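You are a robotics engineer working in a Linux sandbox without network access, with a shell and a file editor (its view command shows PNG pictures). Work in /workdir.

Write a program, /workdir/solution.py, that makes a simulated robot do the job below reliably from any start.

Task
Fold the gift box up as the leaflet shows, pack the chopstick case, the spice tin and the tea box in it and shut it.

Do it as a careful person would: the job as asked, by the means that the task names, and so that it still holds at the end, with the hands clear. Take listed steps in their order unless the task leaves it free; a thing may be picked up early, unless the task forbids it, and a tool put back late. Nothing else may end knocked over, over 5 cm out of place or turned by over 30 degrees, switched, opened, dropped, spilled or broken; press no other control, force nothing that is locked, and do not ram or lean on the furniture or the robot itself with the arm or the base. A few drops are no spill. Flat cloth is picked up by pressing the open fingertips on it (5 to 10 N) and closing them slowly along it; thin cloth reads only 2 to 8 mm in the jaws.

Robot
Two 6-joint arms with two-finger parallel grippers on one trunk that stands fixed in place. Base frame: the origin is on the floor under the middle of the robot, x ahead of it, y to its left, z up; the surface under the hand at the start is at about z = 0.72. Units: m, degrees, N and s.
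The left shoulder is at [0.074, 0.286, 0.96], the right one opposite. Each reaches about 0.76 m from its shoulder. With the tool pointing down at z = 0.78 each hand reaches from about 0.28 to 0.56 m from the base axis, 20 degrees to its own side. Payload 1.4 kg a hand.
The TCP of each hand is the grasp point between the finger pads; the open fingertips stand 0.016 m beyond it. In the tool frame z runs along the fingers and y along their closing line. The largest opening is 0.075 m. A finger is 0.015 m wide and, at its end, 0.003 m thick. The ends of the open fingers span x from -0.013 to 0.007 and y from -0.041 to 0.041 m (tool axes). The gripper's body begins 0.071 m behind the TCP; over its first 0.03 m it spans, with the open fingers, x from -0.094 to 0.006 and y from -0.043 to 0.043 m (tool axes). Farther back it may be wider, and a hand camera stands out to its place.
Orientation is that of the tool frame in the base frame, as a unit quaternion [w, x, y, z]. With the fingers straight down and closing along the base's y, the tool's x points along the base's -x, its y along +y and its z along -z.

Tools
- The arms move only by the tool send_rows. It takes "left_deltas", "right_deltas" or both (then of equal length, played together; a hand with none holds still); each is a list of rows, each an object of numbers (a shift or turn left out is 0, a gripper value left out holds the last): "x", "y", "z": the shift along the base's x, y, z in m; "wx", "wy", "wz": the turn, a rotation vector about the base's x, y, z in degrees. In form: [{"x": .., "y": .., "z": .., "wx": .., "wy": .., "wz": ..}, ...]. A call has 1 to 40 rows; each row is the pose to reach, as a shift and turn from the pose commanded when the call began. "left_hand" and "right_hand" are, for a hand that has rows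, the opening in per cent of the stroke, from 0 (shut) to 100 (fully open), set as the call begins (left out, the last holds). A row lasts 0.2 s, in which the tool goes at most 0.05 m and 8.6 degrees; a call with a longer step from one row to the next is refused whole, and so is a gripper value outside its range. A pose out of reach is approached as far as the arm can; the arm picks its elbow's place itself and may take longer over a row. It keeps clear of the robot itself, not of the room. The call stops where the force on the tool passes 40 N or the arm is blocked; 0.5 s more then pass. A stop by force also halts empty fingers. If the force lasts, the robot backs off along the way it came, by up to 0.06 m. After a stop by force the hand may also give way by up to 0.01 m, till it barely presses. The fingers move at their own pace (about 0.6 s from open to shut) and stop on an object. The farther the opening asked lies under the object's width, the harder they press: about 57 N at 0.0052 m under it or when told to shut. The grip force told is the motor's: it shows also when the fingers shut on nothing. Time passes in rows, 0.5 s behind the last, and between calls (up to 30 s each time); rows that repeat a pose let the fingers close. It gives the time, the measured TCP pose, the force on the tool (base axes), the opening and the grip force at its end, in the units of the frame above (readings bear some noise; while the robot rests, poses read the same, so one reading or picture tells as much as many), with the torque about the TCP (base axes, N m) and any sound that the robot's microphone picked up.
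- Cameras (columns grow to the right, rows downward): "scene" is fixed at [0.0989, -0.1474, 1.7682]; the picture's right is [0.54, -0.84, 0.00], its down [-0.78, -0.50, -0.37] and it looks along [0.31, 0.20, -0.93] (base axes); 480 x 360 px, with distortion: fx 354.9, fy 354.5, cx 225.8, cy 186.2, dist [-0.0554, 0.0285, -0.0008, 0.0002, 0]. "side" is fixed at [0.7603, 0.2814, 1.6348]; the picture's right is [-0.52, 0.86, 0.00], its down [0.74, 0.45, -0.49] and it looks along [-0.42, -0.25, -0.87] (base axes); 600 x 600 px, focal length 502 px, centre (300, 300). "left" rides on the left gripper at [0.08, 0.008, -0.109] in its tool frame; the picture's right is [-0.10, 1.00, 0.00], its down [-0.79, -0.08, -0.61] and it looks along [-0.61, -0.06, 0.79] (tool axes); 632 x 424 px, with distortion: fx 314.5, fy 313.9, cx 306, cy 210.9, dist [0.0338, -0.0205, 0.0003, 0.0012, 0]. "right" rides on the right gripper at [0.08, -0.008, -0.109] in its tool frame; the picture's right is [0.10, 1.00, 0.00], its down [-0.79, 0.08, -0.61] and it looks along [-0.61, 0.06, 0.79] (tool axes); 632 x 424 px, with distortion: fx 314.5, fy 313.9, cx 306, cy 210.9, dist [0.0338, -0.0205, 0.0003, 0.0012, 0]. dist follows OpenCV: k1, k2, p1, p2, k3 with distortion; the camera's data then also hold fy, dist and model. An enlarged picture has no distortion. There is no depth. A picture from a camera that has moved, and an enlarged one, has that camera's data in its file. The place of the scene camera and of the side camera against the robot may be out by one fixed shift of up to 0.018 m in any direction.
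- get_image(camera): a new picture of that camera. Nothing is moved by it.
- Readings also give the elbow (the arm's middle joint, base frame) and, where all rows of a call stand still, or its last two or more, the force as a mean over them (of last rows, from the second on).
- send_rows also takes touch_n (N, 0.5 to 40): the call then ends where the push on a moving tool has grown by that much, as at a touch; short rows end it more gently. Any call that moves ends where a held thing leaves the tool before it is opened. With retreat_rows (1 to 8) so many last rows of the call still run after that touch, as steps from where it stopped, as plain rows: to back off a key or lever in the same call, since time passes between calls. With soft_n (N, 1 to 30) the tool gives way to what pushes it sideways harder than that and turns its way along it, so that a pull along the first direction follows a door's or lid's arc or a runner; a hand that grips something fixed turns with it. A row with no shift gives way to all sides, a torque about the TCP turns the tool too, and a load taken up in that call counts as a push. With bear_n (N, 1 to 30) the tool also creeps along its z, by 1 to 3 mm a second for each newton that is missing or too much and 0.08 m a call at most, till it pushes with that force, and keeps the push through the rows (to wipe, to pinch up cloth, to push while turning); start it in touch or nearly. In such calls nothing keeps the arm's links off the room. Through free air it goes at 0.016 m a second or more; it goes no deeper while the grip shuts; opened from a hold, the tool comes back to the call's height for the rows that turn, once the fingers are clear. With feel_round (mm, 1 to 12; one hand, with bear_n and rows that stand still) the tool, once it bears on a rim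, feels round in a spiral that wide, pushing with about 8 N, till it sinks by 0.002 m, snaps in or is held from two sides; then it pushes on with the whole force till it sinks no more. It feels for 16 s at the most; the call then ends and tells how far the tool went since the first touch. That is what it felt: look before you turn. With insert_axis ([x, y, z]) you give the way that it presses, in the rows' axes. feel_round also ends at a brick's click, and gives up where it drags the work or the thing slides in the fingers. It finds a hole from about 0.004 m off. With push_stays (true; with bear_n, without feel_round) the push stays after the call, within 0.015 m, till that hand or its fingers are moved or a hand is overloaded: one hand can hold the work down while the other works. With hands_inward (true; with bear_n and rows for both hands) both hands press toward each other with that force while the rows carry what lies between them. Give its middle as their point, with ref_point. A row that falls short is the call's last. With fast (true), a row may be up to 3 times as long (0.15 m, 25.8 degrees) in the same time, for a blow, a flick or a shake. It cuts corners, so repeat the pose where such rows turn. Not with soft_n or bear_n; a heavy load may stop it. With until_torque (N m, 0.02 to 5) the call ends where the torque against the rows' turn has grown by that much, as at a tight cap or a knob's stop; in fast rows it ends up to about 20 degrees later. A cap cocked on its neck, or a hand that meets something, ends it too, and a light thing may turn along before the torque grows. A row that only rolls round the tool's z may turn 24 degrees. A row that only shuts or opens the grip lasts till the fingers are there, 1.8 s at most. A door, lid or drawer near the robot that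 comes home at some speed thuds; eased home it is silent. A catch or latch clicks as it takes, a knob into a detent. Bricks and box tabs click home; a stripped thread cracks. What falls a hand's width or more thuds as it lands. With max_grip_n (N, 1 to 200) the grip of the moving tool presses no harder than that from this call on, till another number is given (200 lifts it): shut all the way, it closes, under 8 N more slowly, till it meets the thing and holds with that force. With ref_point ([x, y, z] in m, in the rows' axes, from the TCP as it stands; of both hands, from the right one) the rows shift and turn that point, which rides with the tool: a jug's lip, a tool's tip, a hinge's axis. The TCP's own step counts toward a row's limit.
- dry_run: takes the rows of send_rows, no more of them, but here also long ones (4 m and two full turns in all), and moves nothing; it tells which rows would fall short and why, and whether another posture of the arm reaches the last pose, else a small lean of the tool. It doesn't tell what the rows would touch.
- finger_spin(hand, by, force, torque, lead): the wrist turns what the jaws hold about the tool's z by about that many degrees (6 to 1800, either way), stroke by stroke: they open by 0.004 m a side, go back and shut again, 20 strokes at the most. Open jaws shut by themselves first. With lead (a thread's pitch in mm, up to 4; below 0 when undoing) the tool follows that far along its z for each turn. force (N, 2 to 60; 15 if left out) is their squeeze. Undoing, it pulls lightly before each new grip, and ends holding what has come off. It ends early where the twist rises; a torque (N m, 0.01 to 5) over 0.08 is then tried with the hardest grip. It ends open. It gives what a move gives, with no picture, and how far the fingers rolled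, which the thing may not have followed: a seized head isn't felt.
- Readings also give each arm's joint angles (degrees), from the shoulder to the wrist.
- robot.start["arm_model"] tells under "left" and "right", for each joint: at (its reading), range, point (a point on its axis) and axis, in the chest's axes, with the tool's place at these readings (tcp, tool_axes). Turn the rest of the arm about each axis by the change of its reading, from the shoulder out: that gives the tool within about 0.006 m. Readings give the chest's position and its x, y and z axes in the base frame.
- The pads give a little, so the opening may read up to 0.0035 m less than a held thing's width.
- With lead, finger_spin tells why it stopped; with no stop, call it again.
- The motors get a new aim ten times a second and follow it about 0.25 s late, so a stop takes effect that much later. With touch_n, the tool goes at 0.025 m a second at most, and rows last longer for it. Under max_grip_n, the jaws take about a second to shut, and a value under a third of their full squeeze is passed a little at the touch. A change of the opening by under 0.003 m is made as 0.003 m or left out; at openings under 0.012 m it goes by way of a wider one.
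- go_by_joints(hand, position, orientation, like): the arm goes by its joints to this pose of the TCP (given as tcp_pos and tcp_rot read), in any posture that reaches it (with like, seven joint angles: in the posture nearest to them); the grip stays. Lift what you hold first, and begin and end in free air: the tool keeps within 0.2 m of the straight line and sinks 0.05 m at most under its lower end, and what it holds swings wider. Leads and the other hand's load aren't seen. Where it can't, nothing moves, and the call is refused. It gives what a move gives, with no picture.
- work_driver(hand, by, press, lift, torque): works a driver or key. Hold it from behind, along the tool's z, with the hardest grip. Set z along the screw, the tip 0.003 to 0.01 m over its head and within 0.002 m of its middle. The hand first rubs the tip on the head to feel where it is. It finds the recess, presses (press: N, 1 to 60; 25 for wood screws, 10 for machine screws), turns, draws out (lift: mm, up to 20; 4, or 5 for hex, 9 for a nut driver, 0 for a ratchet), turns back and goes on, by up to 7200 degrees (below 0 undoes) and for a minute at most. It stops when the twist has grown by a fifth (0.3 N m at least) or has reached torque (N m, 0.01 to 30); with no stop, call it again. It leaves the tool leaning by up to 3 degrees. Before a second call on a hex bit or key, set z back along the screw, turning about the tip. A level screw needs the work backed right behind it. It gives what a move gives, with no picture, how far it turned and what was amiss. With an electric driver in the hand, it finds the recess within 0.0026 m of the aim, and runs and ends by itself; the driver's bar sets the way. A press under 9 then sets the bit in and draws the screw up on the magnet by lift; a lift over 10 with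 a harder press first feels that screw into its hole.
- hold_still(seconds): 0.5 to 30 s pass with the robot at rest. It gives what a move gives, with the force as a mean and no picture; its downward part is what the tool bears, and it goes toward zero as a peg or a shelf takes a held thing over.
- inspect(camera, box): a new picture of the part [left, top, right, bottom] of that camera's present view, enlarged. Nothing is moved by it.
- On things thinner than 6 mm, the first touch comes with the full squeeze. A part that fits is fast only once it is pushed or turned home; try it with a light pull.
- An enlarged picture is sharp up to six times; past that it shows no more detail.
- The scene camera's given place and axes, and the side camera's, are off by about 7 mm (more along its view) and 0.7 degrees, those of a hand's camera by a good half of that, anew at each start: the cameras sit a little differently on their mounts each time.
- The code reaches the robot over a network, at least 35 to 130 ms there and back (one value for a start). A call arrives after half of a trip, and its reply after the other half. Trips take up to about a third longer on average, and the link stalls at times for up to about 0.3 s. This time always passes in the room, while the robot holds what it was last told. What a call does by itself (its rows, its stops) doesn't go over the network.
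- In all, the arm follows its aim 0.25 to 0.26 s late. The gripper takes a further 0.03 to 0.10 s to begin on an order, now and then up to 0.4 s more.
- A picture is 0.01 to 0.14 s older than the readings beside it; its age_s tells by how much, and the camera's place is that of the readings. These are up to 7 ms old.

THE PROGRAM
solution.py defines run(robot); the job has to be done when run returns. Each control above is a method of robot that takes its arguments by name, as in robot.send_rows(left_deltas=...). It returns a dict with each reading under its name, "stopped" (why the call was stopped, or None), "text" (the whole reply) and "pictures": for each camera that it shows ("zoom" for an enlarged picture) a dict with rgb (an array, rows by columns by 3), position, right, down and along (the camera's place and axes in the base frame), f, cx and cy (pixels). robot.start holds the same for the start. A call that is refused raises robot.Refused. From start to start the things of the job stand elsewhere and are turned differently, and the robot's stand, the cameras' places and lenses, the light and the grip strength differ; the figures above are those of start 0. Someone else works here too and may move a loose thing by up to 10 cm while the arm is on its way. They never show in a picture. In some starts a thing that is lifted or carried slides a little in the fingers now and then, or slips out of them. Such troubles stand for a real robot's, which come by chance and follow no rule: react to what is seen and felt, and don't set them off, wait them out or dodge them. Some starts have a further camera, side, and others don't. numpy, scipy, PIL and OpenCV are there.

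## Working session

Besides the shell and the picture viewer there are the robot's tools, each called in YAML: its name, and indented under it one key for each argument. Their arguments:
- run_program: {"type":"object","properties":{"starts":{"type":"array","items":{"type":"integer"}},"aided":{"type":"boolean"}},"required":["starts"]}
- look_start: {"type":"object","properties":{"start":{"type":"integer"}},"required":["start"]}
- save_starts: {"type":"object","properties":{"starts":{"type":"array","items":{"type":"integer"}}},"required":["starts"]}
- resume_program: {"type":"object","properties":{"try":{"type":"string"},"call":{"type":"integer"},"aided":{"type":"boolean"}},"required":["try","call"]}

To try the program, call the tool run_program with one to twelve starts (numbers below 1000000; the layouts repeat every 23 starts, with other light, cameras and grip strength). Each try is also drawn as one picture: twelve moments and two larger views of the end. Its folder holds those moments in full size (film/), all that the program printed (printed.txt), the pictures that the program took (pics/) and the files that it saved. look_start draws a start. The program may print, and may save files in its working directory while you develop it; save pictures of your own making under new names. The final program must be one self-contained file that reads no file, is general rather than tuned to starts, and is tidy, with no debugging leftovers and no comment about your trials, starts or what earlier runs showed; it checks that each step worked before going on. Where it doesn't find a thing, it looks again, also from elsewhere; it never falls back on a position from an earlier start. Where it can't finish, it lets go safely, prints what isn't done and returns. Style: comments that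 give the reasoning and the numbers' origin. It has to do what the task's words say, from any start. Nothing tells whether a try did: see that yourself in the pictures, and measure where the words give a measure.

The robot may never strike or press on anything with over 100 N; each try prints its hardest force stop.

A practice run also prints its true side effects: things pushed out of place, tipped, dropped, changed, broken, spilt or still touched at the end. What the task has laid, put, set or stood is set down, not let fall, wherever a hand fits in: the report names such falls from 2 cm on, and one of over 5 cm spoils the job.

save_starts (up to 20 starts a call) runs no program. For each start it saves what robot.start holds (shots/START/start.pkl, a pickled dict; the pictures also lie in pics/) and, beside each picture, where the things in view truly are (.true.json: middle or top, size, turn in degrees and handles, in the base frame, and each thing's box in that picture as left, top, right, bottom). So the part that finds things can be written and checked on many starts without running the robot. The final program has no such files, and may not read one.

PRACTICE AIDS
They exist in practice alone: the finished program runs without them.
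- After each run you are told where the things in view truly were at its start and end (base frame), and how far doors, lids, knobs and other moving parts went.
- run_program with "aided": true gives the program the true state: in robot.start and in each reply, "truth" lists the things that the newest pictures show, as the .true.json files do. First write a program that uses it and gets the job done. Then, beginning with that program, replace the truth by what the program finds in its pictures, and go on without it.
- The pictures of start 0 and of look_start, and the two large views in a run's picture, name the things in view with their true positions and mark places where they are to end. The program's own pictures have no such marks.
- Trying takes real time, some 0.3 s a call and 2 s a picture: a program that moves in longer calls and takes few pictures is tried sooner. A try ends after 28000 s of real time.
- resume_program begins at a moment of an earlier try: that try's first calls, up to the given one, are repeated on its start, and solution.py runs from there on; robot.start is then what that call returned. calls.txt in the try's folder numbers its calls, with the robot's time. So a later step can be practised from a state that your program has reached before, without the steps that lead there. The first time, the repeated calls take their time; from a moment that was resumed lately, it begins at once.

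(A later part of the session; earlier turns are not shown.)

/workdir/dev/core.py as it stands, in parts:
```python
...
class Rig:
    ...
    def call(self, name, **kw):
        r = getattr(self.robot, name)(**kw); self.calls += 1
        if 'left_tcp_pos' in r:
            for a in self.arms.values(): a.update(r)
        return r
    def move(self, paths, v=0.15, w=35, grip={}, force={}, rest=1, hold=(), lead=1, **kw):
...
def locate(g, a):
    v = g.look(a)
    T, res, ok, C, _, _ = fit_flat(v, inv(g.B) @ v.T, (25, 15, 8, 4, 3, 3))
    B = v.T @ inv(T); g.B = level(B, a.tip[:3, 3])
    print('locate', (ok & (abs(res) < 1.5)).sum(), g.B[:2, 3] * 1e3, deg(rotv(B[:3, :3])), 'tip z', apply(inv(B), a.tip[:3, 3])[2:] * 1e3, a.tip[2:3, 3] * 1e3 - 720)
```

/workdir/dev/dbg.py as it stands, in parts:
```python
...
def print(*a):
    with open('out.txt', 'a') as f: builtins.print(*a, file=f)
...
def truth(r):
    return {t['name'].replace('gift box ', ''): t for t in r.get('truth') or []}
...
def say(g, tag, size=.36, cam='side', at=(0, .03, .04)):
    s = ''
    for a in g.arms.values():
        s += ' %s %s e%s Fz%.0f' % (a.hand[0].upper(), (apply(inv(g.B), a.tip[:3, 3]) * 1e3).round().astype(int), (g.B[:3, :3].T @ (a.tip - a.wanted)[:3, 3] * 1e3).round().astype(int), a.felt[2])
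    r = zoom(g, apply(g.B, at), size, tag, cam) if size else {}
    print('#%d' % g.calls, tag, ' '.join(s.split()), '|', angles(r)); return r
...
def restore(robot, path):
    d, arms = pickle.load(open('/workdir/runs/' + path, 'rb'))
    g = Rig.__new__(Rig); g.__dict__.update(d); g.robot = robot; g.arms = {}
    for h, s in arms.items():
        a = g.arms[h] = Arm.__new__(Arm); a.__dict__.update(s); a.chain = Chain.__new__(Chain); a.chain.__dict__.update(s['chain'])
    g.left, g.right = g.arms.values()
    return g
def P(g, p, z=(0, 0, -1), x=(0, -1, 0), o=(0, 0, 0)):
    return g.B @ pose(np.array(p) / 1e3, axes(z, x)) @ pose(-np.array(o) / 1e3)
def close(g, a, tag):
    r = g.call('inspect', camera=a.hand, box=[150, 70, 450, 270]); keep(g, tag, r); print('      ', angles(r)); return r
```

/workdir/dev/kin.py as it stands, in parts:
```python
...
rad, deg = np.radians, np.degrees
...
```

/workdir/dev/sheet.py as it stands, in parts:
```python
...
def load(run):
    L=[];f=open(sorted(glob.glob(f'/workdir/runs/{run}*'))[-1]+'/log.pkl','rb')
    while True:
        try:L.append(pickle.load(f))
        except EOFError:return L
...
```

```bash
cd /workdir && cat dev/vis0.py dev/dbg.py dev/e3.py; cat dev/build.sh dev/last dev/sheet.py
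```

```text
from scipy import ndimage
HALF = [(0, -107), (5, -108.2), (9, -111.7), (11, -117.6), (88.4, -117.6), (88.4, -115.8), (116, -114), (140, -100.3), (140, -63), (137, -58.7), (88.4, -58.5), (88.4, -56), (152.7, -56.6), (152.7, -53.7),
        (157.6, -53.7), (218, -50.5), (218, 50.5), (157.6, 53.7), (152.7, 53.7), (152.7, 56.6), (88.4, 56), (88.4, 58.5), (137, 58.7), (140, 63), (140, 100.3), (116, 114), (88.4, 115.8), (88.4, 117.9), (82.6, 117.9),
        (82.6, 119.5), (95, 122.3), (102.8, 126.4), (109.6, 131.5), (117.5, 139.4), (124.6, 148.3), (131, 157), (136, 166), (136, 203), (82.6, 222), (82.6, 227.6), (78.6, 227.6), (78.6, 261), (76.9, 269.3), (72.2, 276.4), (65, 281.1), (56.6, 282.8), (0, 282.8)]
OUTLINE = np.array(HALF + [(-x, y) for x, y in HALF[-2:0:-1]]) / 1e3
def outline_samples(step=0.004):
    P = []; N = []
    for a, b in zip(OUTLINE, np.roll(OUTLINE, -1, 0)):
        L = np.linalg.norm(b - a); t = (b - a) / L
        if L < 0.005: continue
        n = max(1, int(L / step))
        for i in range(n):
            p = a + t * L * (i + .5) / n
            if abs(p[0]) < .143 and .05 < abs(p[1]) < .062: continue
            P.append([*p, 0.0016]); N.append([t[1], -t[0], 0])
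    return np.array(P), np.array(N)
class View:
    def __init__(self, pic):
        self.rgb = pic['rgb']; self.h, self.w = self.rgb.shape[:2]
        U, _, V = np.linalg.svd(np.column_stack([pic['right'], pic['down'], pic['along']]))
        self.T = pose(pic['position'], U @ V)
        self.f = np.array([pic['f'], pic.get('fy', pic['f'])]); self.c = np.array([pic['cx'], pic['cy']]) - 0.5
        self.dist = np.asarray(pic.get('dist', np.zeros(5)), float)
        im = cv2.GaussianBlur(self.rgb.astype('f4'), (0, 0), 0.8)
        self.blue = (im[..., 2] - im[..., 0]) / (im[..., 2] + im[..., 0] + 8)
        self.red = im[..., 0] - 0.5 * im[..., 2]
    def project(self, P, T=None):
        X = apply(inv(self.T if T is None else T), P); z = np.maximum(X[..., 2], 1e-3)
        x = X[..., 0] / z; y = X[..., 1] / z; r = np.minimum(x * x + y * y, 2); k1, k2, p1, p2, _ = self.dist
        k = 1 + k1 * r + k2 * r * r
        return np.stack([x * k + 2 * p1 * x * y + p2 * (r + 2 * x * x), y * k + p1 * (r + 2 * y * y) + 2 * p2 * x * y], -1) * self.f + self.c
    def rays(self, uv):
        K = np.array([[self.f[0], 0, self.c[0]], [0, self.f[1], self.c[1]], [0, 0, 1]])
        n = cv2.undistortPoints(np.asarray(uv, float).reshape(-1, 1, 2), K, self.dist).reshape(-1, 2)
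        return np.c_[n, np.ones(len(n))]
    def at(self, im, uv, fill=0):
        return ndimage.map_coordinates(im, [uv[..., 1], uv[..., 0]], order=1, cval=fill)
    def find_edges(self, uv, n, reach):
        s = np.arange(-reach - 3, reach + 3.1, 0.5); line = uv[:, None] + s[None, :, None] * n[:, None]
        b = self.at(self.blue, line); r = self.at(self.red, line)
        ok = (b[:, :-12] > 0.08) & (b[:, 12:] < -0.15)
        g = r[:, 7:-5] - r[:, 5:-7]; s = s[6:-6]
        score = g * ok * (1 - 0.5 * (s / reach) ** 2)
        i = np.clip(score.argmax(1), 1, len(s) - 2); k = np.arange(len(i))
        a, m, c = g[k, i - 1], g[k, i], g[k, i + 1]
        return s[i] + 0.5 * np.clip((a - c) / np.minimum(2 * (a - 2 * m + c), -1e-6), -1, 1), score.max(1) > 1
def fit_flat(v, T, reaches=(50, 40, 25, 15, 8, 4, 3, 3)):
    """T: camera in box frame"""
    P0, N = outline_samples()
    for reach in reaches:
        P = P0.copy(); P[:, 2] = np.where(((T[:3, 3] - P) * N).sum(1) > 0, 0.0008, .0016)
        uv = v.project(P, T); t = v.project(P + np.cross([0, 0, 1], N) * 1e-3, T) - uv
        n = t[:, ::-1] * [1, -1] / (np.linalg.norm(t, axis=1)[:, None] + 1e-9)
        n *= np.sign((n * (v.project(P + N * 1e-3, T) - uv)).sum(1))[:, None]
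        d, ok = v.find_edges(uv, n, reach)
        step = lambda x: T @ pose(x[:3], rotm(x[3:]))
        J = np.stack([((v.project(P, step(e * 1e-5)) - uv) * n).sum(1) / 1e-5 for e in np.eye(6)], 1)
        x = np.zeros(6); sg = max(reach / 4, 0.7)
        for _ in range(8):
            w = ok / (1 + ((d - J @ x) / sg) ** 2) ** (1 if reach > 20 else 2) / sg ** 2
            H = J.T @ (J * w[:, None]) + np.diag([1 / .005 ** 2] * 3 + [1 / .03 ** 2] * 3)
            x = np.linalg.solve(H, J.T @ (w * d))
        T = step(x)
    res = d - J @ x
    return T, res, ok, np.linalg.inv(H), (v.project(P + N * 1e-3, T) - v.project(P, T)), n
def find_tip(wood, uv, side):
    """apex of the finger's silhouette near pixel uv; wood: float image, >0 on wood"""
    u, v = int(uv[0]), int(uv[1]); k = 4
    w = cv2.resize(wood[v - 40:v + 50, u - 45:u + 45], None, fx=k, fy=k, interpolation=cv2.INTER_CUBIC)
    m = cv2.morphologyEx((w < 0).astype('u1'), cv2.MORPH_OPEN, cv2.getStructuringElement(cv2.MORPH_ELLIPSE, (13, 13)))
    n, lab = cv2.connectedComponents(m)
    c = np.bincount(lab[-1], minlength=2); c[0] = 0
    y, x = np.nonzero(lab == max(1, c.argmax()))
    if len(y) == 0 or y.min() < 20: return None
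    top = y < y.min() + 2 * k
    width = (y == y.min() + 15 * k).sum() / k
    if not 11 < width < 21: return None
    return np.array([u - 45 + (x[top].mean() + .5) / k - .5, v - 40 + y.min() / k - .5])
def woodness(v):
    im = cv2.GaussianBlur(v.rgb.astype('f4'), (0, 0), 0.7); d = im[..., 0] - im[..., 2]
    near = cv2.GaussianBlur(cv2.dilate(d, np.ones((15, 15))), (0, 0), 2)
    return d - np.maximum(0.4 * near, 15)

import builtins, os, time
np.set_printoptions(precision=1, suppress=True, linewidth=200)
def print(*a):
    with open('out.txt', 'a') as f: builtins.print(*a, file=f)
LOG = []
def keep(g, tag, r):
    e = dict(tag=tag, n=g.calls, pic=next(iter(r['pictures'].values())), truth=r.get('truth'), arms={h: dict(tip=a.tip, eye=a.eye(), width=a.width, q=a.q, way=a.way) for h, a in g.arms.items()})
    with open('log.pkl', 'ab') as f: pickle.dump(e, f)
def truth(r):
    return {t['name'].replace('gift box ', ''): t for t in r.get('truth') or []}
def angles(r):
    T = truth(r)
    s = ' '.join('%s=%.0f' % (''.join(w[0] for w in n.split()) if ' ' in n else n, t['now']) for n, t in sorted(T.items()) if abs(t.get('now', 0)) > 0.5)
    b = T.get('gift box')
    return s + (' | box %d %d %d tilt %s' % (b['centre'][0] * 1e3, b['centre'][1] * 1e3, b['yaw'], b['tilt']) if b else '')
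def boxframe(r):
    T = truth(r); b = T['gift box']; yaw = rad(b['yaw'])
    ref = {'front wall': (0, -.056), 'back wall': (0, .056), 'left outer wall': (-.0907, 0), 'right outer wall': (.0907, 0)}
    P = np.array([(0, 0)] + [ref[n] for n in ref if n in T]); Q = np.array([b['centre'][:2]] + [T[n]['pivot'][:2] for n in ref if n in T])
    R = rotm([0, 0, yaw])
    return pose([*(Q - P @ R[:2, :2].T).mean(0), 0.72], R)
def zoom(g, p, size, tag='', cam='side'):
    c = g.fixed[cam]; v = View(c); u = v.project(np.asarray(p, float)); s = c['f'] * size / np.linalg.norm(p - c['position']) / 2; sx = s * v.w / v.h
    r = g.call('inspect', camera=cam, box=[int(max(0, u[0] - sx)), int(max(0, u[1] - s)), int(min(v.w, u[0] + sx)), int(min(v.h, u[1] + s))])
    keep(g, tag, r); return r
def say(g, tag, size=.36, cam='side', at=(0, .03, .04)):
    s = ''
    for a in g.arms.values():
        s += ' %s %s e%s Fz%.0f' % (a.hand[0].upper(), (apply(inv(g.B), a.tip[:3, 3]) * 1e3).round().astype(int), (g.B[:3, :3].T @ (a.tip - a.wanted)[:3, 3] * 1e3).round().astype(int), a.felt[2])
    r = zoom(g, apply(g.B, at), size, tag, cam) if size else {}
    print('#%d' % g.calls, tag, ' '.join(s.split()), '|', angles(r)); return r
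def checkpoint(g, name):
    d = {k: v for k, v in g.__dict__.items() if k not in ('robot', 'arms', 'left', 'right')}
    arms = {h: {k: (v.__dict__ if k == 'chain' else v) for k, v in a.__dict__.items()} for h, a in g.arms.items()}
    pickle.dump((d, arms), open('cp_%s.pkl' % name, 'wb')); print('CHECKPOINT', name, g.calls)
def restore(robot, path):
    d, arms = pickle.load(open('/workdir/runs/' + path, 'rb'))
    g = Rig.__new__(Rig); g.__dict__.update(d); g.robot = robot; g.arms = {}
    for h, s in arms.items():
        a = g.arms[h] = Arm.__new__(Arm); a.__dict__.update(s); a.chain = Chain.__new__(Chain); a.chain.__dict__.update(s['chain'])
    g.left, g.right = g.arms.values()
    return g
def P(g, p, z=(0, 0, -1), x=(0, -1, 0), o=(0, 0, 0)):
    return g.B @ pose(np.array(p) / 1e3, axes(z, x)) @ pose(-np.array(o) / 1e3)
def close(g, a, tag):
    r = g.call('inspect', camera=a.hand, box=[150, 70, 450, 270]); keep(g, tag, r); print('      ', angles(r)); return r
def run(robot):
    g = restore(robot, '006_start4/cp_cal.pkl'); L, R = g.left, g.right
    F = lambda z: [0, 0, z]
    Q = lambda z: P(g, (-110, 82, z))
    g.move({L: Q(40)}, grip={L: .07}); locate(g, L)
    g.move({L: Q(1)}, v=.05)
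    for an in (7, 14, 28):
        g.move({L: Q(1)}, force={L: F(-12)})
        g.move({L: [Q(1)] * 8}, force={L: F(-12)}, grip={L: .03}, max_grip_n=8); print('in %.4f' % L.width); close(g, L, 'in')
        A = apply(g.B, [-.08, 0, 0])
        g.move({L: turn(A, g.B[:3, 1], an) @ Q(1)}, force={L: F(-10)}, w=15); print('up %.4f' % L.width); close(g, L, 'up')
        g.move({L: L.wanted}, force={L: F(-4)}, grip={L: .072}, max_grip_n=200); close(g, L, 'open')
    g.move({L: pose([0, 0, .08]) @ L.wanted}); close(g, L, 'off')
    g.move({R: P(g, (0, 85, 40), (-.5, .2, -1))}); g.move({R: P(g, (0, 85, 3), (-.5, .2, -1))}, v=.05); g.move({R: R.wanted}, force={R: F(-10)}, hold=[R])
    def arc(an, r=42): return P(g, (-88.4 - r * np.cos(rad(an)) - 3 * np.sin(rad(an)), 82, max(3, r * np.sin(rad(an)) - 3 * np.cos(rad(an)))), (.9 if an < 100 else .5, 0, -1))
    g.move({L: P(g, (-170, 82, 70), (.9, 0, -1))}, grip={L: 0}); g.move({L: [arc(5, 70), arc(5)]}, v=.05)
    for a0, a1 in ((5, 60), (30, 90), (50, 120), (60, 150), (60, 170)):
        g.move({L: [arc(a) for a in np.arange(a0, a1 + 1, 5)]}, v=.04); say(g, 'push %d' % a1, 0); close(g, L, 'push')
        g.move({L: [arc(a) for a in np.arange(a1, a0 - 20, -10)]}, v=.08); close(g, L, 'back')
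    for t in (3, 10, 30):
        g.call('hold_still', seconds=t); close(g, L, 'wait')
#!/bin/bash
cd /workdir/dev; cat "$@" > ../solution.py; python3 -c "import ast;ast.parse(open('/workdir/solution.py').read())"
#!/bin/bash
cd /workdir; r=$(ls runs | tail -1); echo $r; cat runs/$r/out.txt; [ -n "$1" ] && python3 dev/sheet.py $r "$@"; true
import sys,pickle,glob,numpy as np,cv2
from PIL import Image
# sheet.py run [cols width] [filter: call numbers a-b, or tags]
def load(run):
    L=[];f=open(sorted(glob.glob(f'/workdir/runs/{run}*'))[-1]+'/log.pkl','rb')
    while True:
        try:L.append(pickle.load(f))
        except EOFError:return L
if __name__=='__main__':
    L=load(sys.argv[1]);cols=int(sys.argv[2]);W=int(sys.argv[3]);F=sys.argv[4:]
    def ok(l):
        for f in F:
            if f.replace('-','').isdigit():
                a=f.split('-')
                if int(a[0])<=l['n']<=int(a[-1]):return True
            elif l['tag'].startswith(f):return True
        return not F
    ims=[];L=[l for l in L if ok(l)];H=int(W*max(l['pic']['rgb'].shape[0]/l['pic']['rgb'].shape[1] for l in L))
    for l in L:
        im=l['pic']['rgb'];im=cv2.resize(im,(W,int(W*im.shape[0]/im.shape[1])),interpolation=cv2.INTER_AREA);im=(255*(im/255)**.7).astype('u1')
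        o=np.zeros((H,W,3),'u1');o[:len(im)]=im[:H];cv2.putText(o,'%d %s'%(l['n'],l['tag']),(3,16),0,.55,(255,255,0),2);ims.append(o)
    ims+=[0*ims[0]]*(-len(ims)%cols)
    Image.fromarray(np.vstack([np.hstack(ims[i:i+cols]) for i in range(0,len(ims),cols)])).save('/workdir/dev/t.png')
```

View /workdir/start0/pics/000_side.png

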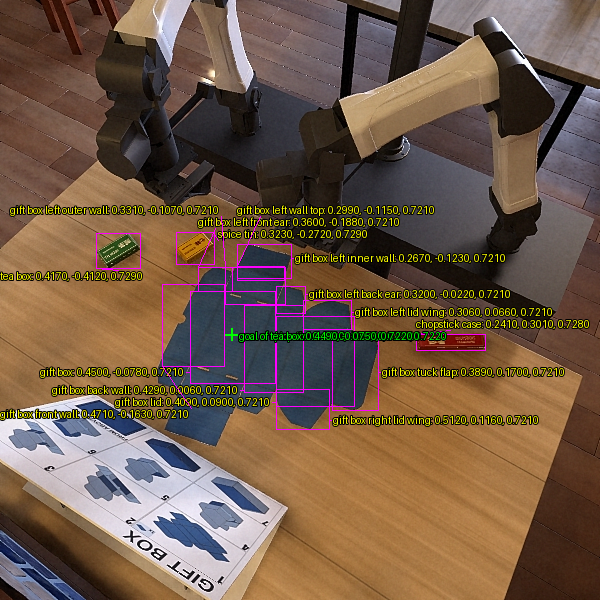

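View /workdir/dev/leaf2.png

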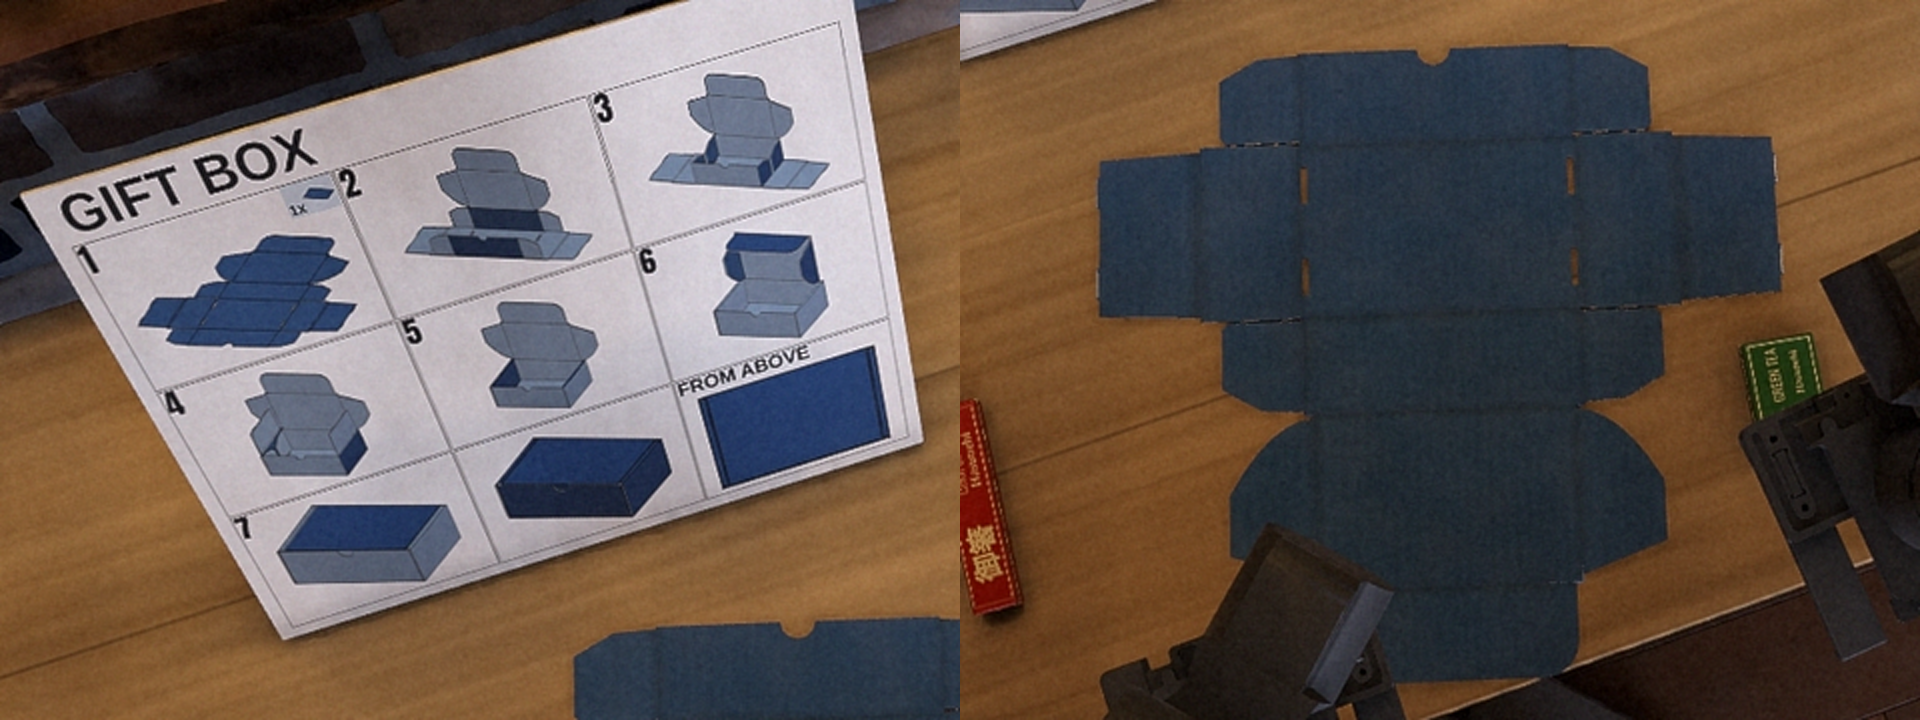

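```bash
cd /workdir && cat runs/012_start4/out.txt; ls runs/012_start4; python3 - <<'E'
import json
d=json.load(open('shots/4/pics/000_side.true.json')) if __import__('os').path.exists('shots/4/pics/000_side.true.json') else None
import glob
print(glob.glob('shots/4/*')+glob.glob('shots/4/*/*'))
print(json.dumps(d)[:6000])
E
```

```text
locate 140 [334.5  69.8] [ -0.2   0.2 -90. ] tip z [41.3] [39.4]
in 0.0624
        | box 333 69 -90 tilt 0
up 0.0620
       lbe=10 | box 333 69 -90 tilt 0
        | box 332 69 -90 tilt 0
in 0.0620
        | box 333 71 -90 tilt 0
up 0.0442
        | box 333 71 -90 tilt 0
        | box 333 72 -90 tilt 0
in 0.0578
        | box 334 73 -90 tilt 0
up 0.0320
        | box 334 76 -90 tilt 0
        | box 334 76 -90 tilt 0
        | box 335 73 -90 tilt 0
   ! 74 ['right hand out of reach, approached as far as the arm can: row 16 (row 16: the arm would meet the other arm; short by 0.023 m and 1.0 degrees)']
#79 push 60 L [-111 82 35] e[1 0 0] Fz-2 R [26 74 0] e[ 26 -11 -3] Fz8 | 
        | box 334 73 -90 tilt 0
        | box 334 73 -90 tilt 0
#83 push 90 L [-92 81 41] e[-1 -1 -1] Fz-2 R [26 74 0] e[ 26 -11 -3] Fz8 | 
        | box 334 73 -90 tilt 0
        | box 334 73 -90 tilt 0
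#87 push 120 L [-71 83 37] e[-1 1 -1] Fz2 R [26 74 0] e[ 26 -11 -3] Fz8 | 
        | box 334 73 -90 tilt 0
        | box 334 73 -90 tilt 0
#91 push 150 L [-54 83 23] e[0 1 0] Fz2 R [26 74 0] e[ 26 -11 -3] Fz8 | 
        | box 334 73 -90 tilt 0
        | box 334 73 -90 tilt 0
#95 push 170 L [-48 83 10] e[-1 1 0] Fz2 R [26 74 0] e[ 26 -11 -3] Fz6 | 
        | box 334 73 -90 tilt 0
        | box 334 73 -90 tilt 0
        | box 334 73 -90 tilt 0
        | box 334 73 -90 tilt 0
        | box 334 73 -90 tilt 0
calls.txt
film
film.png
log.pkl
out.txt
pics
printed.txt
solution.py
['shots/4/start.pkl', 'shots/4/pics', 'shots/4/pics/000_scene.png', 'shots/4/pics/000_left.json', 'shots/4/pics/000_left.png', 'shots/4/pics/000_side.true.json', 'shots/4/pics/000_scene.json', 'shots/4/pics/000_scene.true.json', 'shots/4/pics/000_right.true.json', 'shots/4/pics/000_right.png', 'shots/4/pics/000_left.true.json', 'shots/4/pics/000_side.json', 'shots/4/pics/000_right.json', 'shots/4/pics/000_side.png']
{"time_s": 0.0, "things": [{"name": "gift box", "centre": [0.332, 0.069, 0.721], "size": [0.181, 0.112, 0.002], "yaw": -90.0, "tilt": 0, "foot_top_z": [0.72, 0.722], "box": [354, 258, 480, 392]}, {"name": "chopstick case", "centre": [0.431, 0.337, 0.728], "size": [0.13, 0.028, 0.017], "yaw": 170.0, "tilt": 0, "foot_top_z": [0.72, 0.737], "box": [212, 421, 315, 505]}, {"name": "gift box inside", "top": [0.336, 0.069, 0.722], "size": [0.142, 0.086], "yaw": -90.0}, {"name": "spice tin", "centre": [0.288, -0.252, 0.729], "size": [0.07, 0.044, 0.018], "yaw": 9.0, "tilt": 0, "foot_top_z": [0.72, 0.738], "box": [491, 154, 542, 189]}, {"name": "tea box", "centre": [0.471, -0.228, 0.729], "size": [0.08, 0.046, 0.018], "yaw": 17.0, "tilt": 0, "foot_top_z": [0.72, 0.738], "box": [410, 134, 426, 159]},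 {"name": "gift box right inner wall", "centre": [0.332, -0.119, 0.721], "handles": [[0.332, -0.142, 0.721]], "moves": "turns", "axis": [-1.0, 0.0, 0.0], "pivot": [0.332, -0.089, 0.721], "now": 0.0, "shut_open": [90.0, 0.0], "box": [421, 200, 501, 251]}, {"name": "gift box right wall top", "centre": [0.332, -0.087, 0.721], "moves": "turns", "axis": [-1.0, 0.0, 0.0], "pivot": [0.332, -0.084, 0.721], "now": 0.0, "shut_open": [90.0, 0.0], "box": [420, 227, 492, 253]}, {"name": "gift box right outer wall", "centre": [0.332, -0.053, 0.721], "moves": "turns", "axis": [-1.0, 0.0, 0.0], "pivot": [0.332, -0.022, 0.721], "now": -0.0, "shut_open": [90.0, 0.0], "box": [404, 228, 493, 285]}, {"name": "gift box left outer wall", "centre": [0.333, 0.191, 0.721], "moves": "turns", "axis": [1.0, 0.0, 0.0], "pivot": [0.333, 0.159, 0.721], "now": -0.0, "shut_open": [90.0, 0.0], "box": [334, 359, 437, 434]}, {"name": "gift box left back ear", "centre": [0.418, 0.182, 0.721], "handles": [[0.414, 0.201, 0.721]], "moves": "turns", "axis": [1.0, 0.0, 0.0], "pivot": [0.42, 0.157, 0.721], "now": 0.0, "shut_open": [90.0, 0.0], "box": [305, 340, 353, 388]}, {"name": "gift box back wall", "centre": [0.419, 0.068, 0.721], "moves": "turns", "axis": [0.0, -1.0, 0.0], "pivot": [0.388, 0.069, 0.721], "now": -0.0, "shut_open": [90.0, 0.0], "box": [311, 255, 403, 357]}, {"name": "gift box right front ear", "centre": [0.247, -0.044, 0.721], "handles": [[0.25, -0.063, 0.721]], "moves": "turns", "axis": [-1.0, 0.0, 0.0], "pivot": [0.245, -0.019, 0.721], "now": -0.0, "shut_open": [90.0, 0.0], "box": [481, 261, 526, 302]}, {"name": "gift box left wall top", "centre": [0.333, 0.224, 0.721], "moves": "turns", "axis": [1.0, 0.0, 0.0], "pivot": [0.333, 0.221, 0.721], "now": 0.0, "shut_open": [90.0, 0.0], "box": [335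, 399, 418, 435]}, {"name": "gift box right back ear", "centre": [0.417, -0.045, 0.721], "handles": [[0.413, -0.064, 0.721]], "moves": "turns", "axis": [-1.0, 0.0, 0.0], "pivot": [0.42, -0.02, 0.721], "now": 0.0, "shut_open": [90.0, 0.0], "box": [400, 232, 413, 259]}, {"name": "gift box left front ear", "centre": [0.247, 0.182, 0.721], "handles": [[0.251, 0.201, 0.721]], "moves": "turns", "axis": [1.0, 0.0, 0.0], "pivot": [0.245, 0.157, 0.721], "now": -0.0, "shut_open": [90.0, 0.0], "box": [427, 391, 484, 440]}, {"name": "gift box front wall", "centre": [0.246, 0.069, 0.721], "moves": "turns", "axis": [0.0, 1.0, 0.0], "pivot": [0.276, 0.069, 0.721], "now": 0.0, "shut_open": [90.0, 0.0], "box": [438, 287, 524, 410]}]}
```

```bash
cd /workdir && cat > dev/e4.py <<'E'
def run(robot):
    g = restore(robot, '006_start4/cp_cal.pkl'); L, R = g.left, g.right
    F = lambda *f: g.B[:3, :3] @ f
    H = lambda x, z: P(g, (x, 0, z), (.25, 0, -1))
    Q = lambda x, z: P(g, (x, 0, z), (-.12, 0, -1), o=(0, -20, 0))
    g.move({L: H(0, 40), R: Q(225, 60)}, grip={L: 0, R: .04}); locate(g, R)
    g.move({L: H(0, 2), R: Q(224, 1)}, v=.05); say(g, 'down', 0)
    g.move({L: H(0, 2), R: Q(224, 1)}, force={L: F(0, 0, -7), R: F(0, 0, -8)}); say(g, 'press', 0); close(g, R, 'press')
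    g.move({L: H(8, 2)}, force={L: F(6, 0, -7)}, v=.01); say(g, 'drag', 0); close(g, R, 'drag')
    g.move({L: H(8, 2), R: Q(224, 1)}, force={L: F(3, 0, -14), R: F(-4, 0, -4)}); say(g, 'load', 0); close(g, R, 'load')
    for x, z in ((224, 8), (222, 16), (219, 26), (214, 38), (205, 50)):
        g.move({R: Q(x, z)}, force={R: F(-4, 0, -4 * z / 80)}, rest=0); say(g, 'lift', 0); close(g, R, 'lift')
    g.move({R: Q(230, 60)}); close(g, R, 'off')
E
dev/build.sh kin.py vis0.py core.py dbg.py e4.py
```

```text
(no output)
```

resume_program:
  try: "006_start4"
  call: 47
  aided: true

```text
start 4: the program ran to its end; ended at 77 s after 21 calls; force stops 0; side effects: gift box is still touched; picture: runs/013_start4/film.png
truly, at the start (base frame, m): gift box middle [0.332, 0.069, 0.721], turned -90.0 degrees; chopstick case middle [0.431, 0.337, 0.728], turned 170.0 degrees; gift box inside top [0.336, 0.069, 0.722], turned -90.0 degrees; spice tin middle [0.288, -0.252, 0.729], turned 9.0 degrees; tea box middle [0.471, -0.228, 0.729], turned 17.0 degrees; gift box right inner wall middle [0.332, -0.119, 0.721], turned to 0.0 degrees (shut 90.0, open 0.0); gift box right wall top middle [0.332, -0.087, 0.721], turned to 0.0 degrees (shut 90.0, open 0.0); gift box right outer wall middle [0.332, -0.053, 0.721], turned to -0.0 degrees (shut 90.0, open 0.0); gift box left outer wall middle [0.333, 0.191, 0.721], turned to -0.0 degrees (shut 90.0, open 0.0); gift box left back ear middle [0.418, 0.182, 0.721], turned to 0.0 degrees (shut 90.0, open 0.0); gift box back wall middle [0.419, 0.068, 0.721], turned to -0.0 degrees (shut 90.0, open 0.0); gift box right front ear middle [0.247, -0.044, 0.721], turned to -0.0 degrees (shut 90.0, open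 0.0); gift box left wall top middle [0.333, 0.224, 0.721], turned to 0.0 degrees (shut 90.0, open 0.0); gift box right back ear middle [0.417, -0.045, 0.721], turned to 0.0 degrees (shut 90.0, open 0.0); gift box left front ear middle [0.247, 0.182, 0.721], turned to -0.0 degrees (shut 90.0, open 0.0); gift box front wall middle [0.246, 0.069, 0.721], turned to 0.0 degrees (shut 90.0, open 0.0)
truly, at the end (base frame, m): gift box middle [0.332, 0.061, 0.721], turned -90.0 degrees; chopstick case middle [0.431, 0.337, 0.728], turned 170.0 degrees; gift box inside top [0.336, 0.061, 0.722], turned -90.0 degrees; spice tin middle [0.288, -0.252, 0.729], turned 9.0 degrees; tea box middle [0.471, -0.228, 0.729], turned 17.0 degrees; gift box right inner wall middle [0.332, -0.128, 0.721], turned to -0.2 degrees (shut 90.0, open 0.0); gift box front wall middle [0.245, 0.06, 0.721], turned to 0.0 degrees (shut 90.0, open 0.0); gift box back wall middle [0.419, 0.061, 0.721], turned to 0.0 degrees (shut 90.0, open 0.0); gift box right wall top middle [0.332, -0.095, 0.721], turned to -0.3 degrees (shut 90.0, open 0.0); gift box right outer wall middle [0.332, -0.061, 0.721], turned to 0.4 degrees (shut 90.0, open 0.0); gift box left outer wall middle [0.331, 0.183, 0.721], turned to 0.0 degrees (shut 90.0, open 0.0); gift box right front ear middle [0.247, -0.053, 0.721], turned to 0.0 degrees (shut 90.0, open 0.0); gift box right back ear middle [0.417, -0.052, 0.721], turned to 0.0 degrees (shut 90.0, open 0.0); gift box left front ear middle [0.246, 0.173, 0.721], turned to 0.0 degrees (shut 90.0, open 0.0); gift box left back ear middle [0.417, 0.174, 0.721], turned to 0.0 degrees (shut 90.0, open 0.0); gift box left wall top middle [0.331, 0.216, 0.721], turned to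 -0.0 degrees (shut 90.0, open 0.0)
truly, parts that move: gift box right inner wall turns from 90 (shut) to 0 (open) degrees: 0 at the start, -0.2 to 9.3 on the way, -0.2 at the end; gift box right wall top turns from 90 (shut) to 0 (open) degrees: 0 at the start, -0.3 to 9.5 on the way, -0.3 at the end; gift box right outer wall turns from 90 (shut) to 0 (open) degrees: -0 at the start, -0 to 3.1 on the way, 0.4 at the end; gift box left outer wall turns from 90 (shut) to 0 (open) degrees: -0 at the start, -0 to -0 on the way, 0 at the end; gift box left back ear turns from 90 (shut) to 0 (open) degrees: 0 at the start, 0 to 0 on the way, 0 at the end; gift box back wall turns from 90 (shut) to 0 (open) degrees: -0 at the start, -0 to -0 on the way, 0 at the end; gift box right front ear turns from 90 (shut) to 0 (open) degrees: -0 at the start, -0 to -0 on the way, 0 at the end; gift box left wall top turns from 90 (shut) to 0 (open) degrees: 0 at the start, 0 to 0 on the way, -0 at the end
```

```bash
cd /workdir && dev/last 4 450
```

```text
013_start4
locate 125 [332.8  69.1] [  0.3  -0.  -89.9] tip z [61.8] [61.1]
#50 down L [ 0 -1 2] e[ 0 -1 0] Fz1 R [203 0 3] e[-1 0 0] Fz3 | 
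#51 press L [0 0 0] e[ 0 -1 -2] Fz8 R [205 -2 0] e[ 1 -2 -3] Fz7 | 
        | box 332 69 -90 tilt 0
#53 drag L [20 -2 1] e[12 -2 -1] Fz4 R [206 -2 1] e[ 2 -2 -3] Fz7 | 
        | box 332 61 -90 tilt 0
#55 load L [18 -2 0] e[10 -2 -2] Fz12 R [204 -2 1] e[-1 -2 -2] Fz4 | 
        | box 332 61 -90 tilt 0
#57 lift L [18 -2 0] e[10 -2 -2] Fz12 R [203 -2 10] e[-1 -2 -1] Fz-3 | 
       riw=1 row=3 rwt=2 | box 332 61 -90 tilt 0
#59 lift L [18 -2 0] e[10 -2 -2] Fz13 R [202 -2 18] e[ 0 -1 0] Fz-3 | 
       riw=4 row=3 rwt=4 | box 332 61 -90 tilt 0
#61 lift L [18 -2 0] e[10 -2 -2] Fz12 R [199 -2 28] e[ 0 -2 0] Fz-2 | 
       riw=9 row=3 rwt=10 | box 332 61 -90 tilt 0
#63 lift L [18 -1 0] e[10 -1 -2] Fz12 R [181 5 42] e[-14 5 2] Fz-3 | 
        | box 332 61 -90 tilt 0
#65 lift L [18 -2 0] e[10 -2 -2] Fz13 R [172 4 52] e[-13 5 0] Fz-3 | 
        | box 332 61 -90 tilt 0
        | box 332 61 -90 tilt 0
```

View /workdir/dev/t.png

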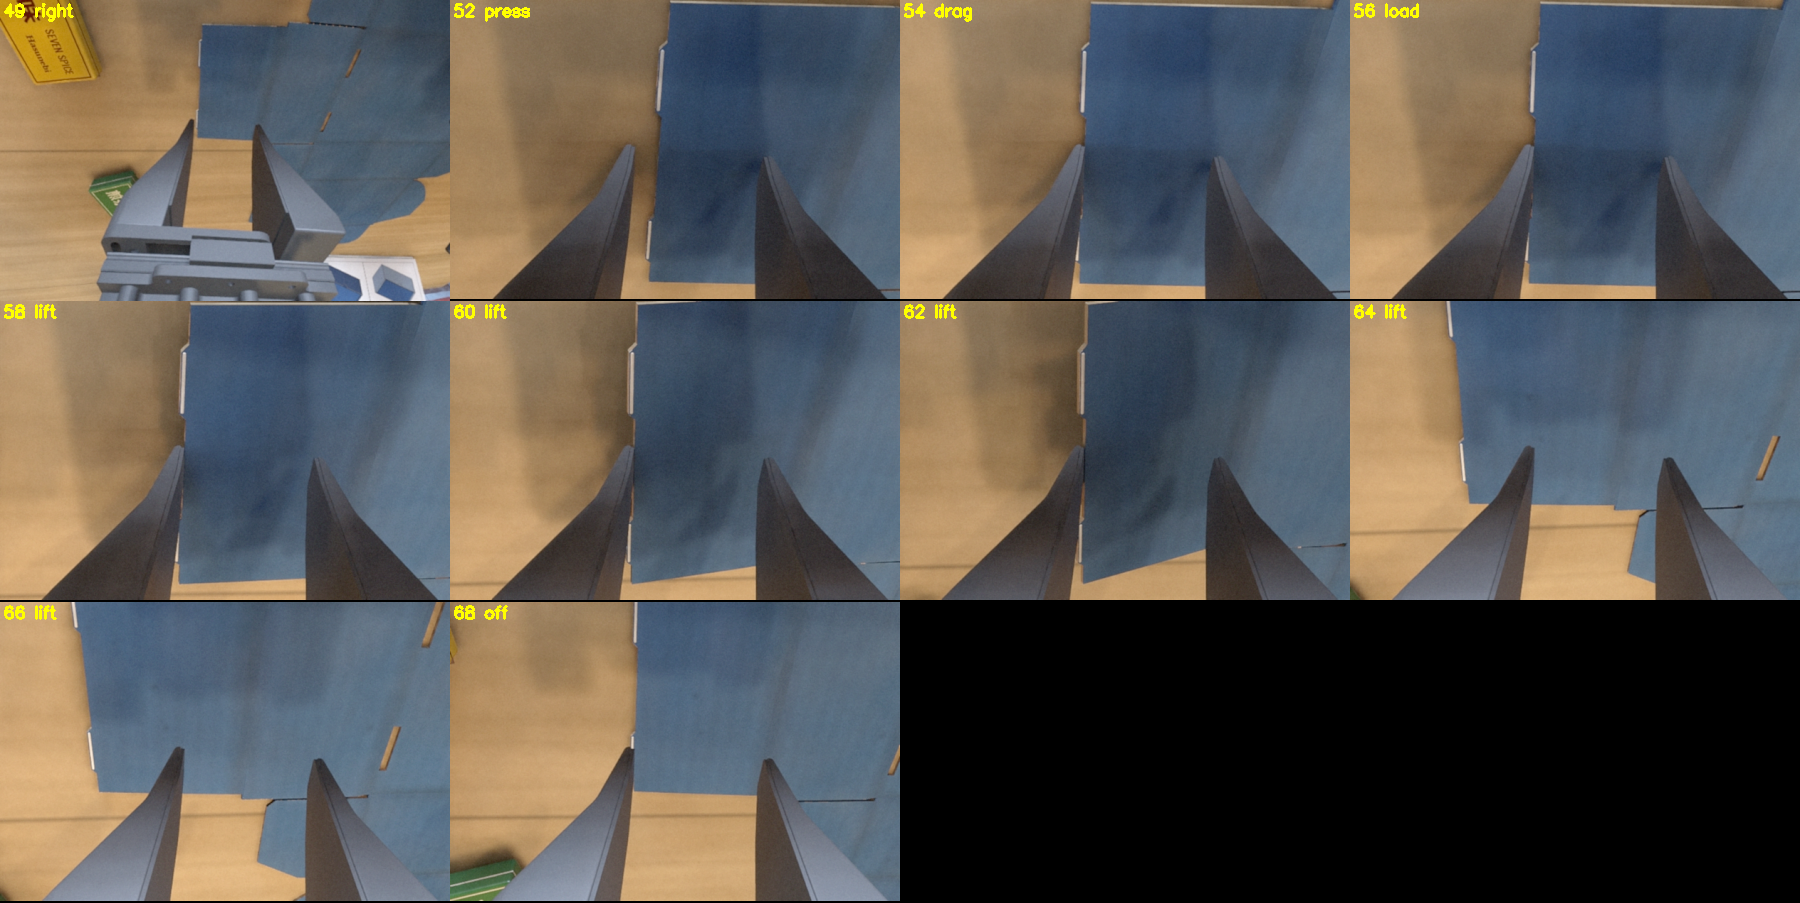

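```bash
cd /workdir && cat > dev/e4.py <<'E'
def run(robot):
    g = restore(robot, '006_start4/cp_cal.pkl'); L, R = g.left, g.right
    F = lambda *f: g.B[:3, :3] @ f
    H = lambda x, z: P(g, (x - 30, 0, z), (.25, 0, -1))
    Q = lambda x, z, al: P(g, (x, 0, z), (-np.tan(rad(al)), 0, -1), o=(0, -30, 0))
    def engage(al, press, N):
        g.move({L: H(0, 20), R: Q(225, 60, al)}, grip={L: 0, R: .06}); locate(g, R)
        g.move({L: H(0, 2), R: Q(223, 1, al)}, v=.08)
        g.move({L: H(0, 2), R: Q(223, 1, al)}, force={L: F(0, 0, -7), R: F(0, 0, -press)})
        g.move({L: H(7, 2)}, force={L: F(4, 0, -9)}, v=.01)
        g.move({L: H(7, 2), R: Q(223, 1, al)}, force={L: F(3, 0, -14), R: F(-N, 0, -press)}); say(g, 'load', 0)
    engage(4, 15, 4)
    g.move({R: Q(222, 16, 4)}, force={R: F(-4, 0, 0)}, rest=0); say(g, 'lift', 0); close(g, R, 'lift')
    for t in (1, 2, 4, 8):
        g.call('hold_still', seconds=t); say(g, 'wait', 0); T = truth(close(g, R, 'wait')); print([T[n]['now'] for n in ('right outer wall', 'right wall top', 'right inner wall') if n in T])
    engage(4, 15, 4)
    g.move({R: [Q(222, 16, 6), Q(212, 42, 13), Q(190, 65, 20), Q(165, 75, 27)]}, force={R: F(-4, 0, 0)}, rest=0, v=.24, w=42); say(g, 'fast', 0); close(g, R, 'fast')
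    g.move({R: Q(230, 60, 10)}); close(g, R, 'off')
E
dev/build.sh kin.py vis0.py core.py dbg.py e4.py
```

```text
(no output)
```

resume_program:
  try: "006_start4"
  call: 47
  aided: true

```text
start 4: the program ran to its end; ended at 100 s after 26 calls; force stops 0; side effects: gift box is still touched; picture: runs/014_start4/film.png
truly, at the start (base frame, m): gift box middle [0.332, 0.069, 0.721], turned -90.0 degrees; chopstick case middle [0.431, 0.337, 0.728], turned 170.0 degrees; gift box inside top [0.336, 0.069, 0.722], turned -90.0 degrees; spice tin middle [0.288, -0.252, 0.729], turned 9.0 degrees; tea box middle [0.471, -0.228, 0.729], turned 17.0 degrees; gift box right inner wall middle [0.332, -0.119, 0.721], turned to 0.0 degrees (shut 90.0, open 0.0); gift box right wall top middle [0.332, -0.087, 0.721], turned to 0.0 degrees (shut 90.0, open 0.0); gift box right outer wall middle [0.332, -0.053, 0.721], turned to -0.0 degrees (shut 90.0, open 0.0); gift box left outer wall middle [0.333, 0.191, 0.721], turned to -0.0 degrees (shut 90.0, open 0.0); gift box left back ear middle [0.418, 0.182, 0.721], turned to 0.0 degrees (shut 90.0, open 0.0); gift box back wall middle [0.419, 0.068, 0.721], turned to -0.0 degrees (shut 90.0, open 0.0); gift box right front ear middle [0.247, -0.044, 0.721], turned to -0.0 degrees (shut 90.0, open 0.0); gift box left wall top middle [0.333, 0.224, 0.721], turned to 0.0 degrees (shut 90.0, open 0.0); gift box right back ear middle [0.417, -0.045, 0.721], turned to 0.0 degrees (shut 90.0, open 0.0); gift box left front ear middle [0.247, 0.182, 0.721], turned to -0.0 degrees (shut 90.0, open 0.0); gift box front wall middle [0.246, 0.069, 0.721], turned to 0.0 degrees (shut 90.0, open 0.0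)
truly, at the end (base frame, m): gift box middle [0.332, 0.062, 0.721], turned -90.0 degrees; chopstick case middle [0.431, 0.337, 0.728], turned 170.0 degrees; gift box inside top [0.336, 0.062, 0.722], turned -90.0 degrees; spice tin middle [0.288, -0.252, 0.729], turned 9.0 degrees; tea box middle [0.471, -0.228, 0.729], turned 17.0 degrees; gift box right inner wall middle [0.333, -0.127, 0.721], turned to -0.0 degrees (shut 90.0, open 0.0); gift box left outer wall middle [0.332, 0.184, 0.721], turned to 0.0 degrees (shut 90.0, open 0.0); gift box right wall top middle [0.333, -0.094, 0.721], turned to 0.0 degrees (shut 90.0, open 0.0); gift box back wall middle [0.419, 0.062, 0.721], turned to 0.0 degrees (shut 90.0, open 0.0); gift box front wall middle [0.245, 0.061, 0.721], turned to 0.0 degrees (shut 90.0, open 0.0); gift box right outer wall middle [0.333, -0.06, 0.721], turned to 0.0 degrees (shut 90.0, open 0.0); gift box left back ear middle [0.417, 0.175, 0.721], turned to 0.0 degrees (shut 90.0, open 0.0); gift box left front ear middle [0.246, 0.174, 0.721], turned to 0.0 degrees (shut 90.0, open 0.0); gift box left wall top middle [0.332, 0.217, 0.721], turned to -0.0 degrees (shut 90.0, open 0.0); gift box right front ear middle [0.247, -0.052, 0.721], turned to 0.0 degrees (shut 90.0, open 0.0); gift box right back ear middle [0.418, -0.051, 0.721], turned to 0.0 degrees (shut 90.0, open 0.0)
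truly, parts that move: gift box right inner wall turns from 90 (shut) to 0 (open) degrees: 0 at the start, 0 to 0 on the way, -0 at the end; gift box right wall top turns from 90 (shut) to 0 (open) degrees: 0 at the start, 0 to 0 on the way, 0 at the end; gift box right outer wall turns from 90 (shut) to 0 (open) degrees: -0 at the start, -0 to -0 on the way, 0 at the end; gift box left outer wall turns from 90 (shut) to 0 (open) degrees: -0 at the start, -0 to -0 on the way, 0 at the end; gift box left back ear turns from 90 (shut) to 0 (open) degrees: 0 at the start, 0 to 0 on the way, 0 at the end; gift box back wall turns from 90 (shut) to 0 (open) degrees: -0 at the start, -0 to -0 on the way, 0 at the end; gift box right front ear turns from 90 (shut) to 0 (open) degrees: -0 at the start, -0 to -0 on the way, 0 at the end; gift box left wall top turns from 90 (shut) to 0 (open) degrees: 0 at the start, 0 to 0 on the way, -0 at the end
```

```bash
cd /workdir && dev/last 4 400
```

```text
014_start4
locate 144 [332.9  69.8] [  0.4   0.  -89.9] tip z [61.2] [60.7]
#53 load L [-26 -1 0] e[-3 -1 -2] Fz16 R [194 -1 -1] e[ 1 0 -4] Fz14 | 
#54 lift L [-26 -1 0] e[-3 -1 -2] Fz15 R [177 6 22] e[-15 7 4] Fz-2 | 
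        | box 332 65 -90 tilt 0
#56 wait L [-26 -1 0] e[-3 -1 -2] Fz15 R [175 7 25] e[-17 8 7] Fz-2 | 
        | box 332 65 -90 tilt 0
[0.0, -0.0, -0.0]
#58 wait L [-26 -1 0] e[-3 -1 -2] Fz15 R [175 7 25] e[-17 8 7] Fz-2 | 
        | box 332 65 -90 tilt 0
[0.0, 0.0, -0.0]
#60 wait L [-26 -1 0] e[-3 -1 -2] Fz15 R [175 7 25] e[-17 8 7] Fz-1 | 
        | box 332 65 -90 tilt 0
[0.0, 0.0, -0.0]
#62 wait L [-26 -1 0] e[-3 -1 -2] Fz15 R [175 7 25] e[-17 8 7] Fz-3 | 
        | box 332 65 -90 tilt 0
[0.0, 0.0, -0.0]
locate 146 [332.8  66.3] [  0.3   0.  -89.9] tip z [65.3] [64.3]
#69 load L [-25 1 1] e[-3 1 -1] Fz14 R [192 -2 -1] e[-1 -2 -4] Fz11 | 
#70 fast L [-25 2 1] e[-2 2 -1] Fz15 R [127 0 94] e[-12 1 5] Fz-1 | 
        | box 332 62 -90 tilt 0
        | box 332 62 -90 tilt 0
```

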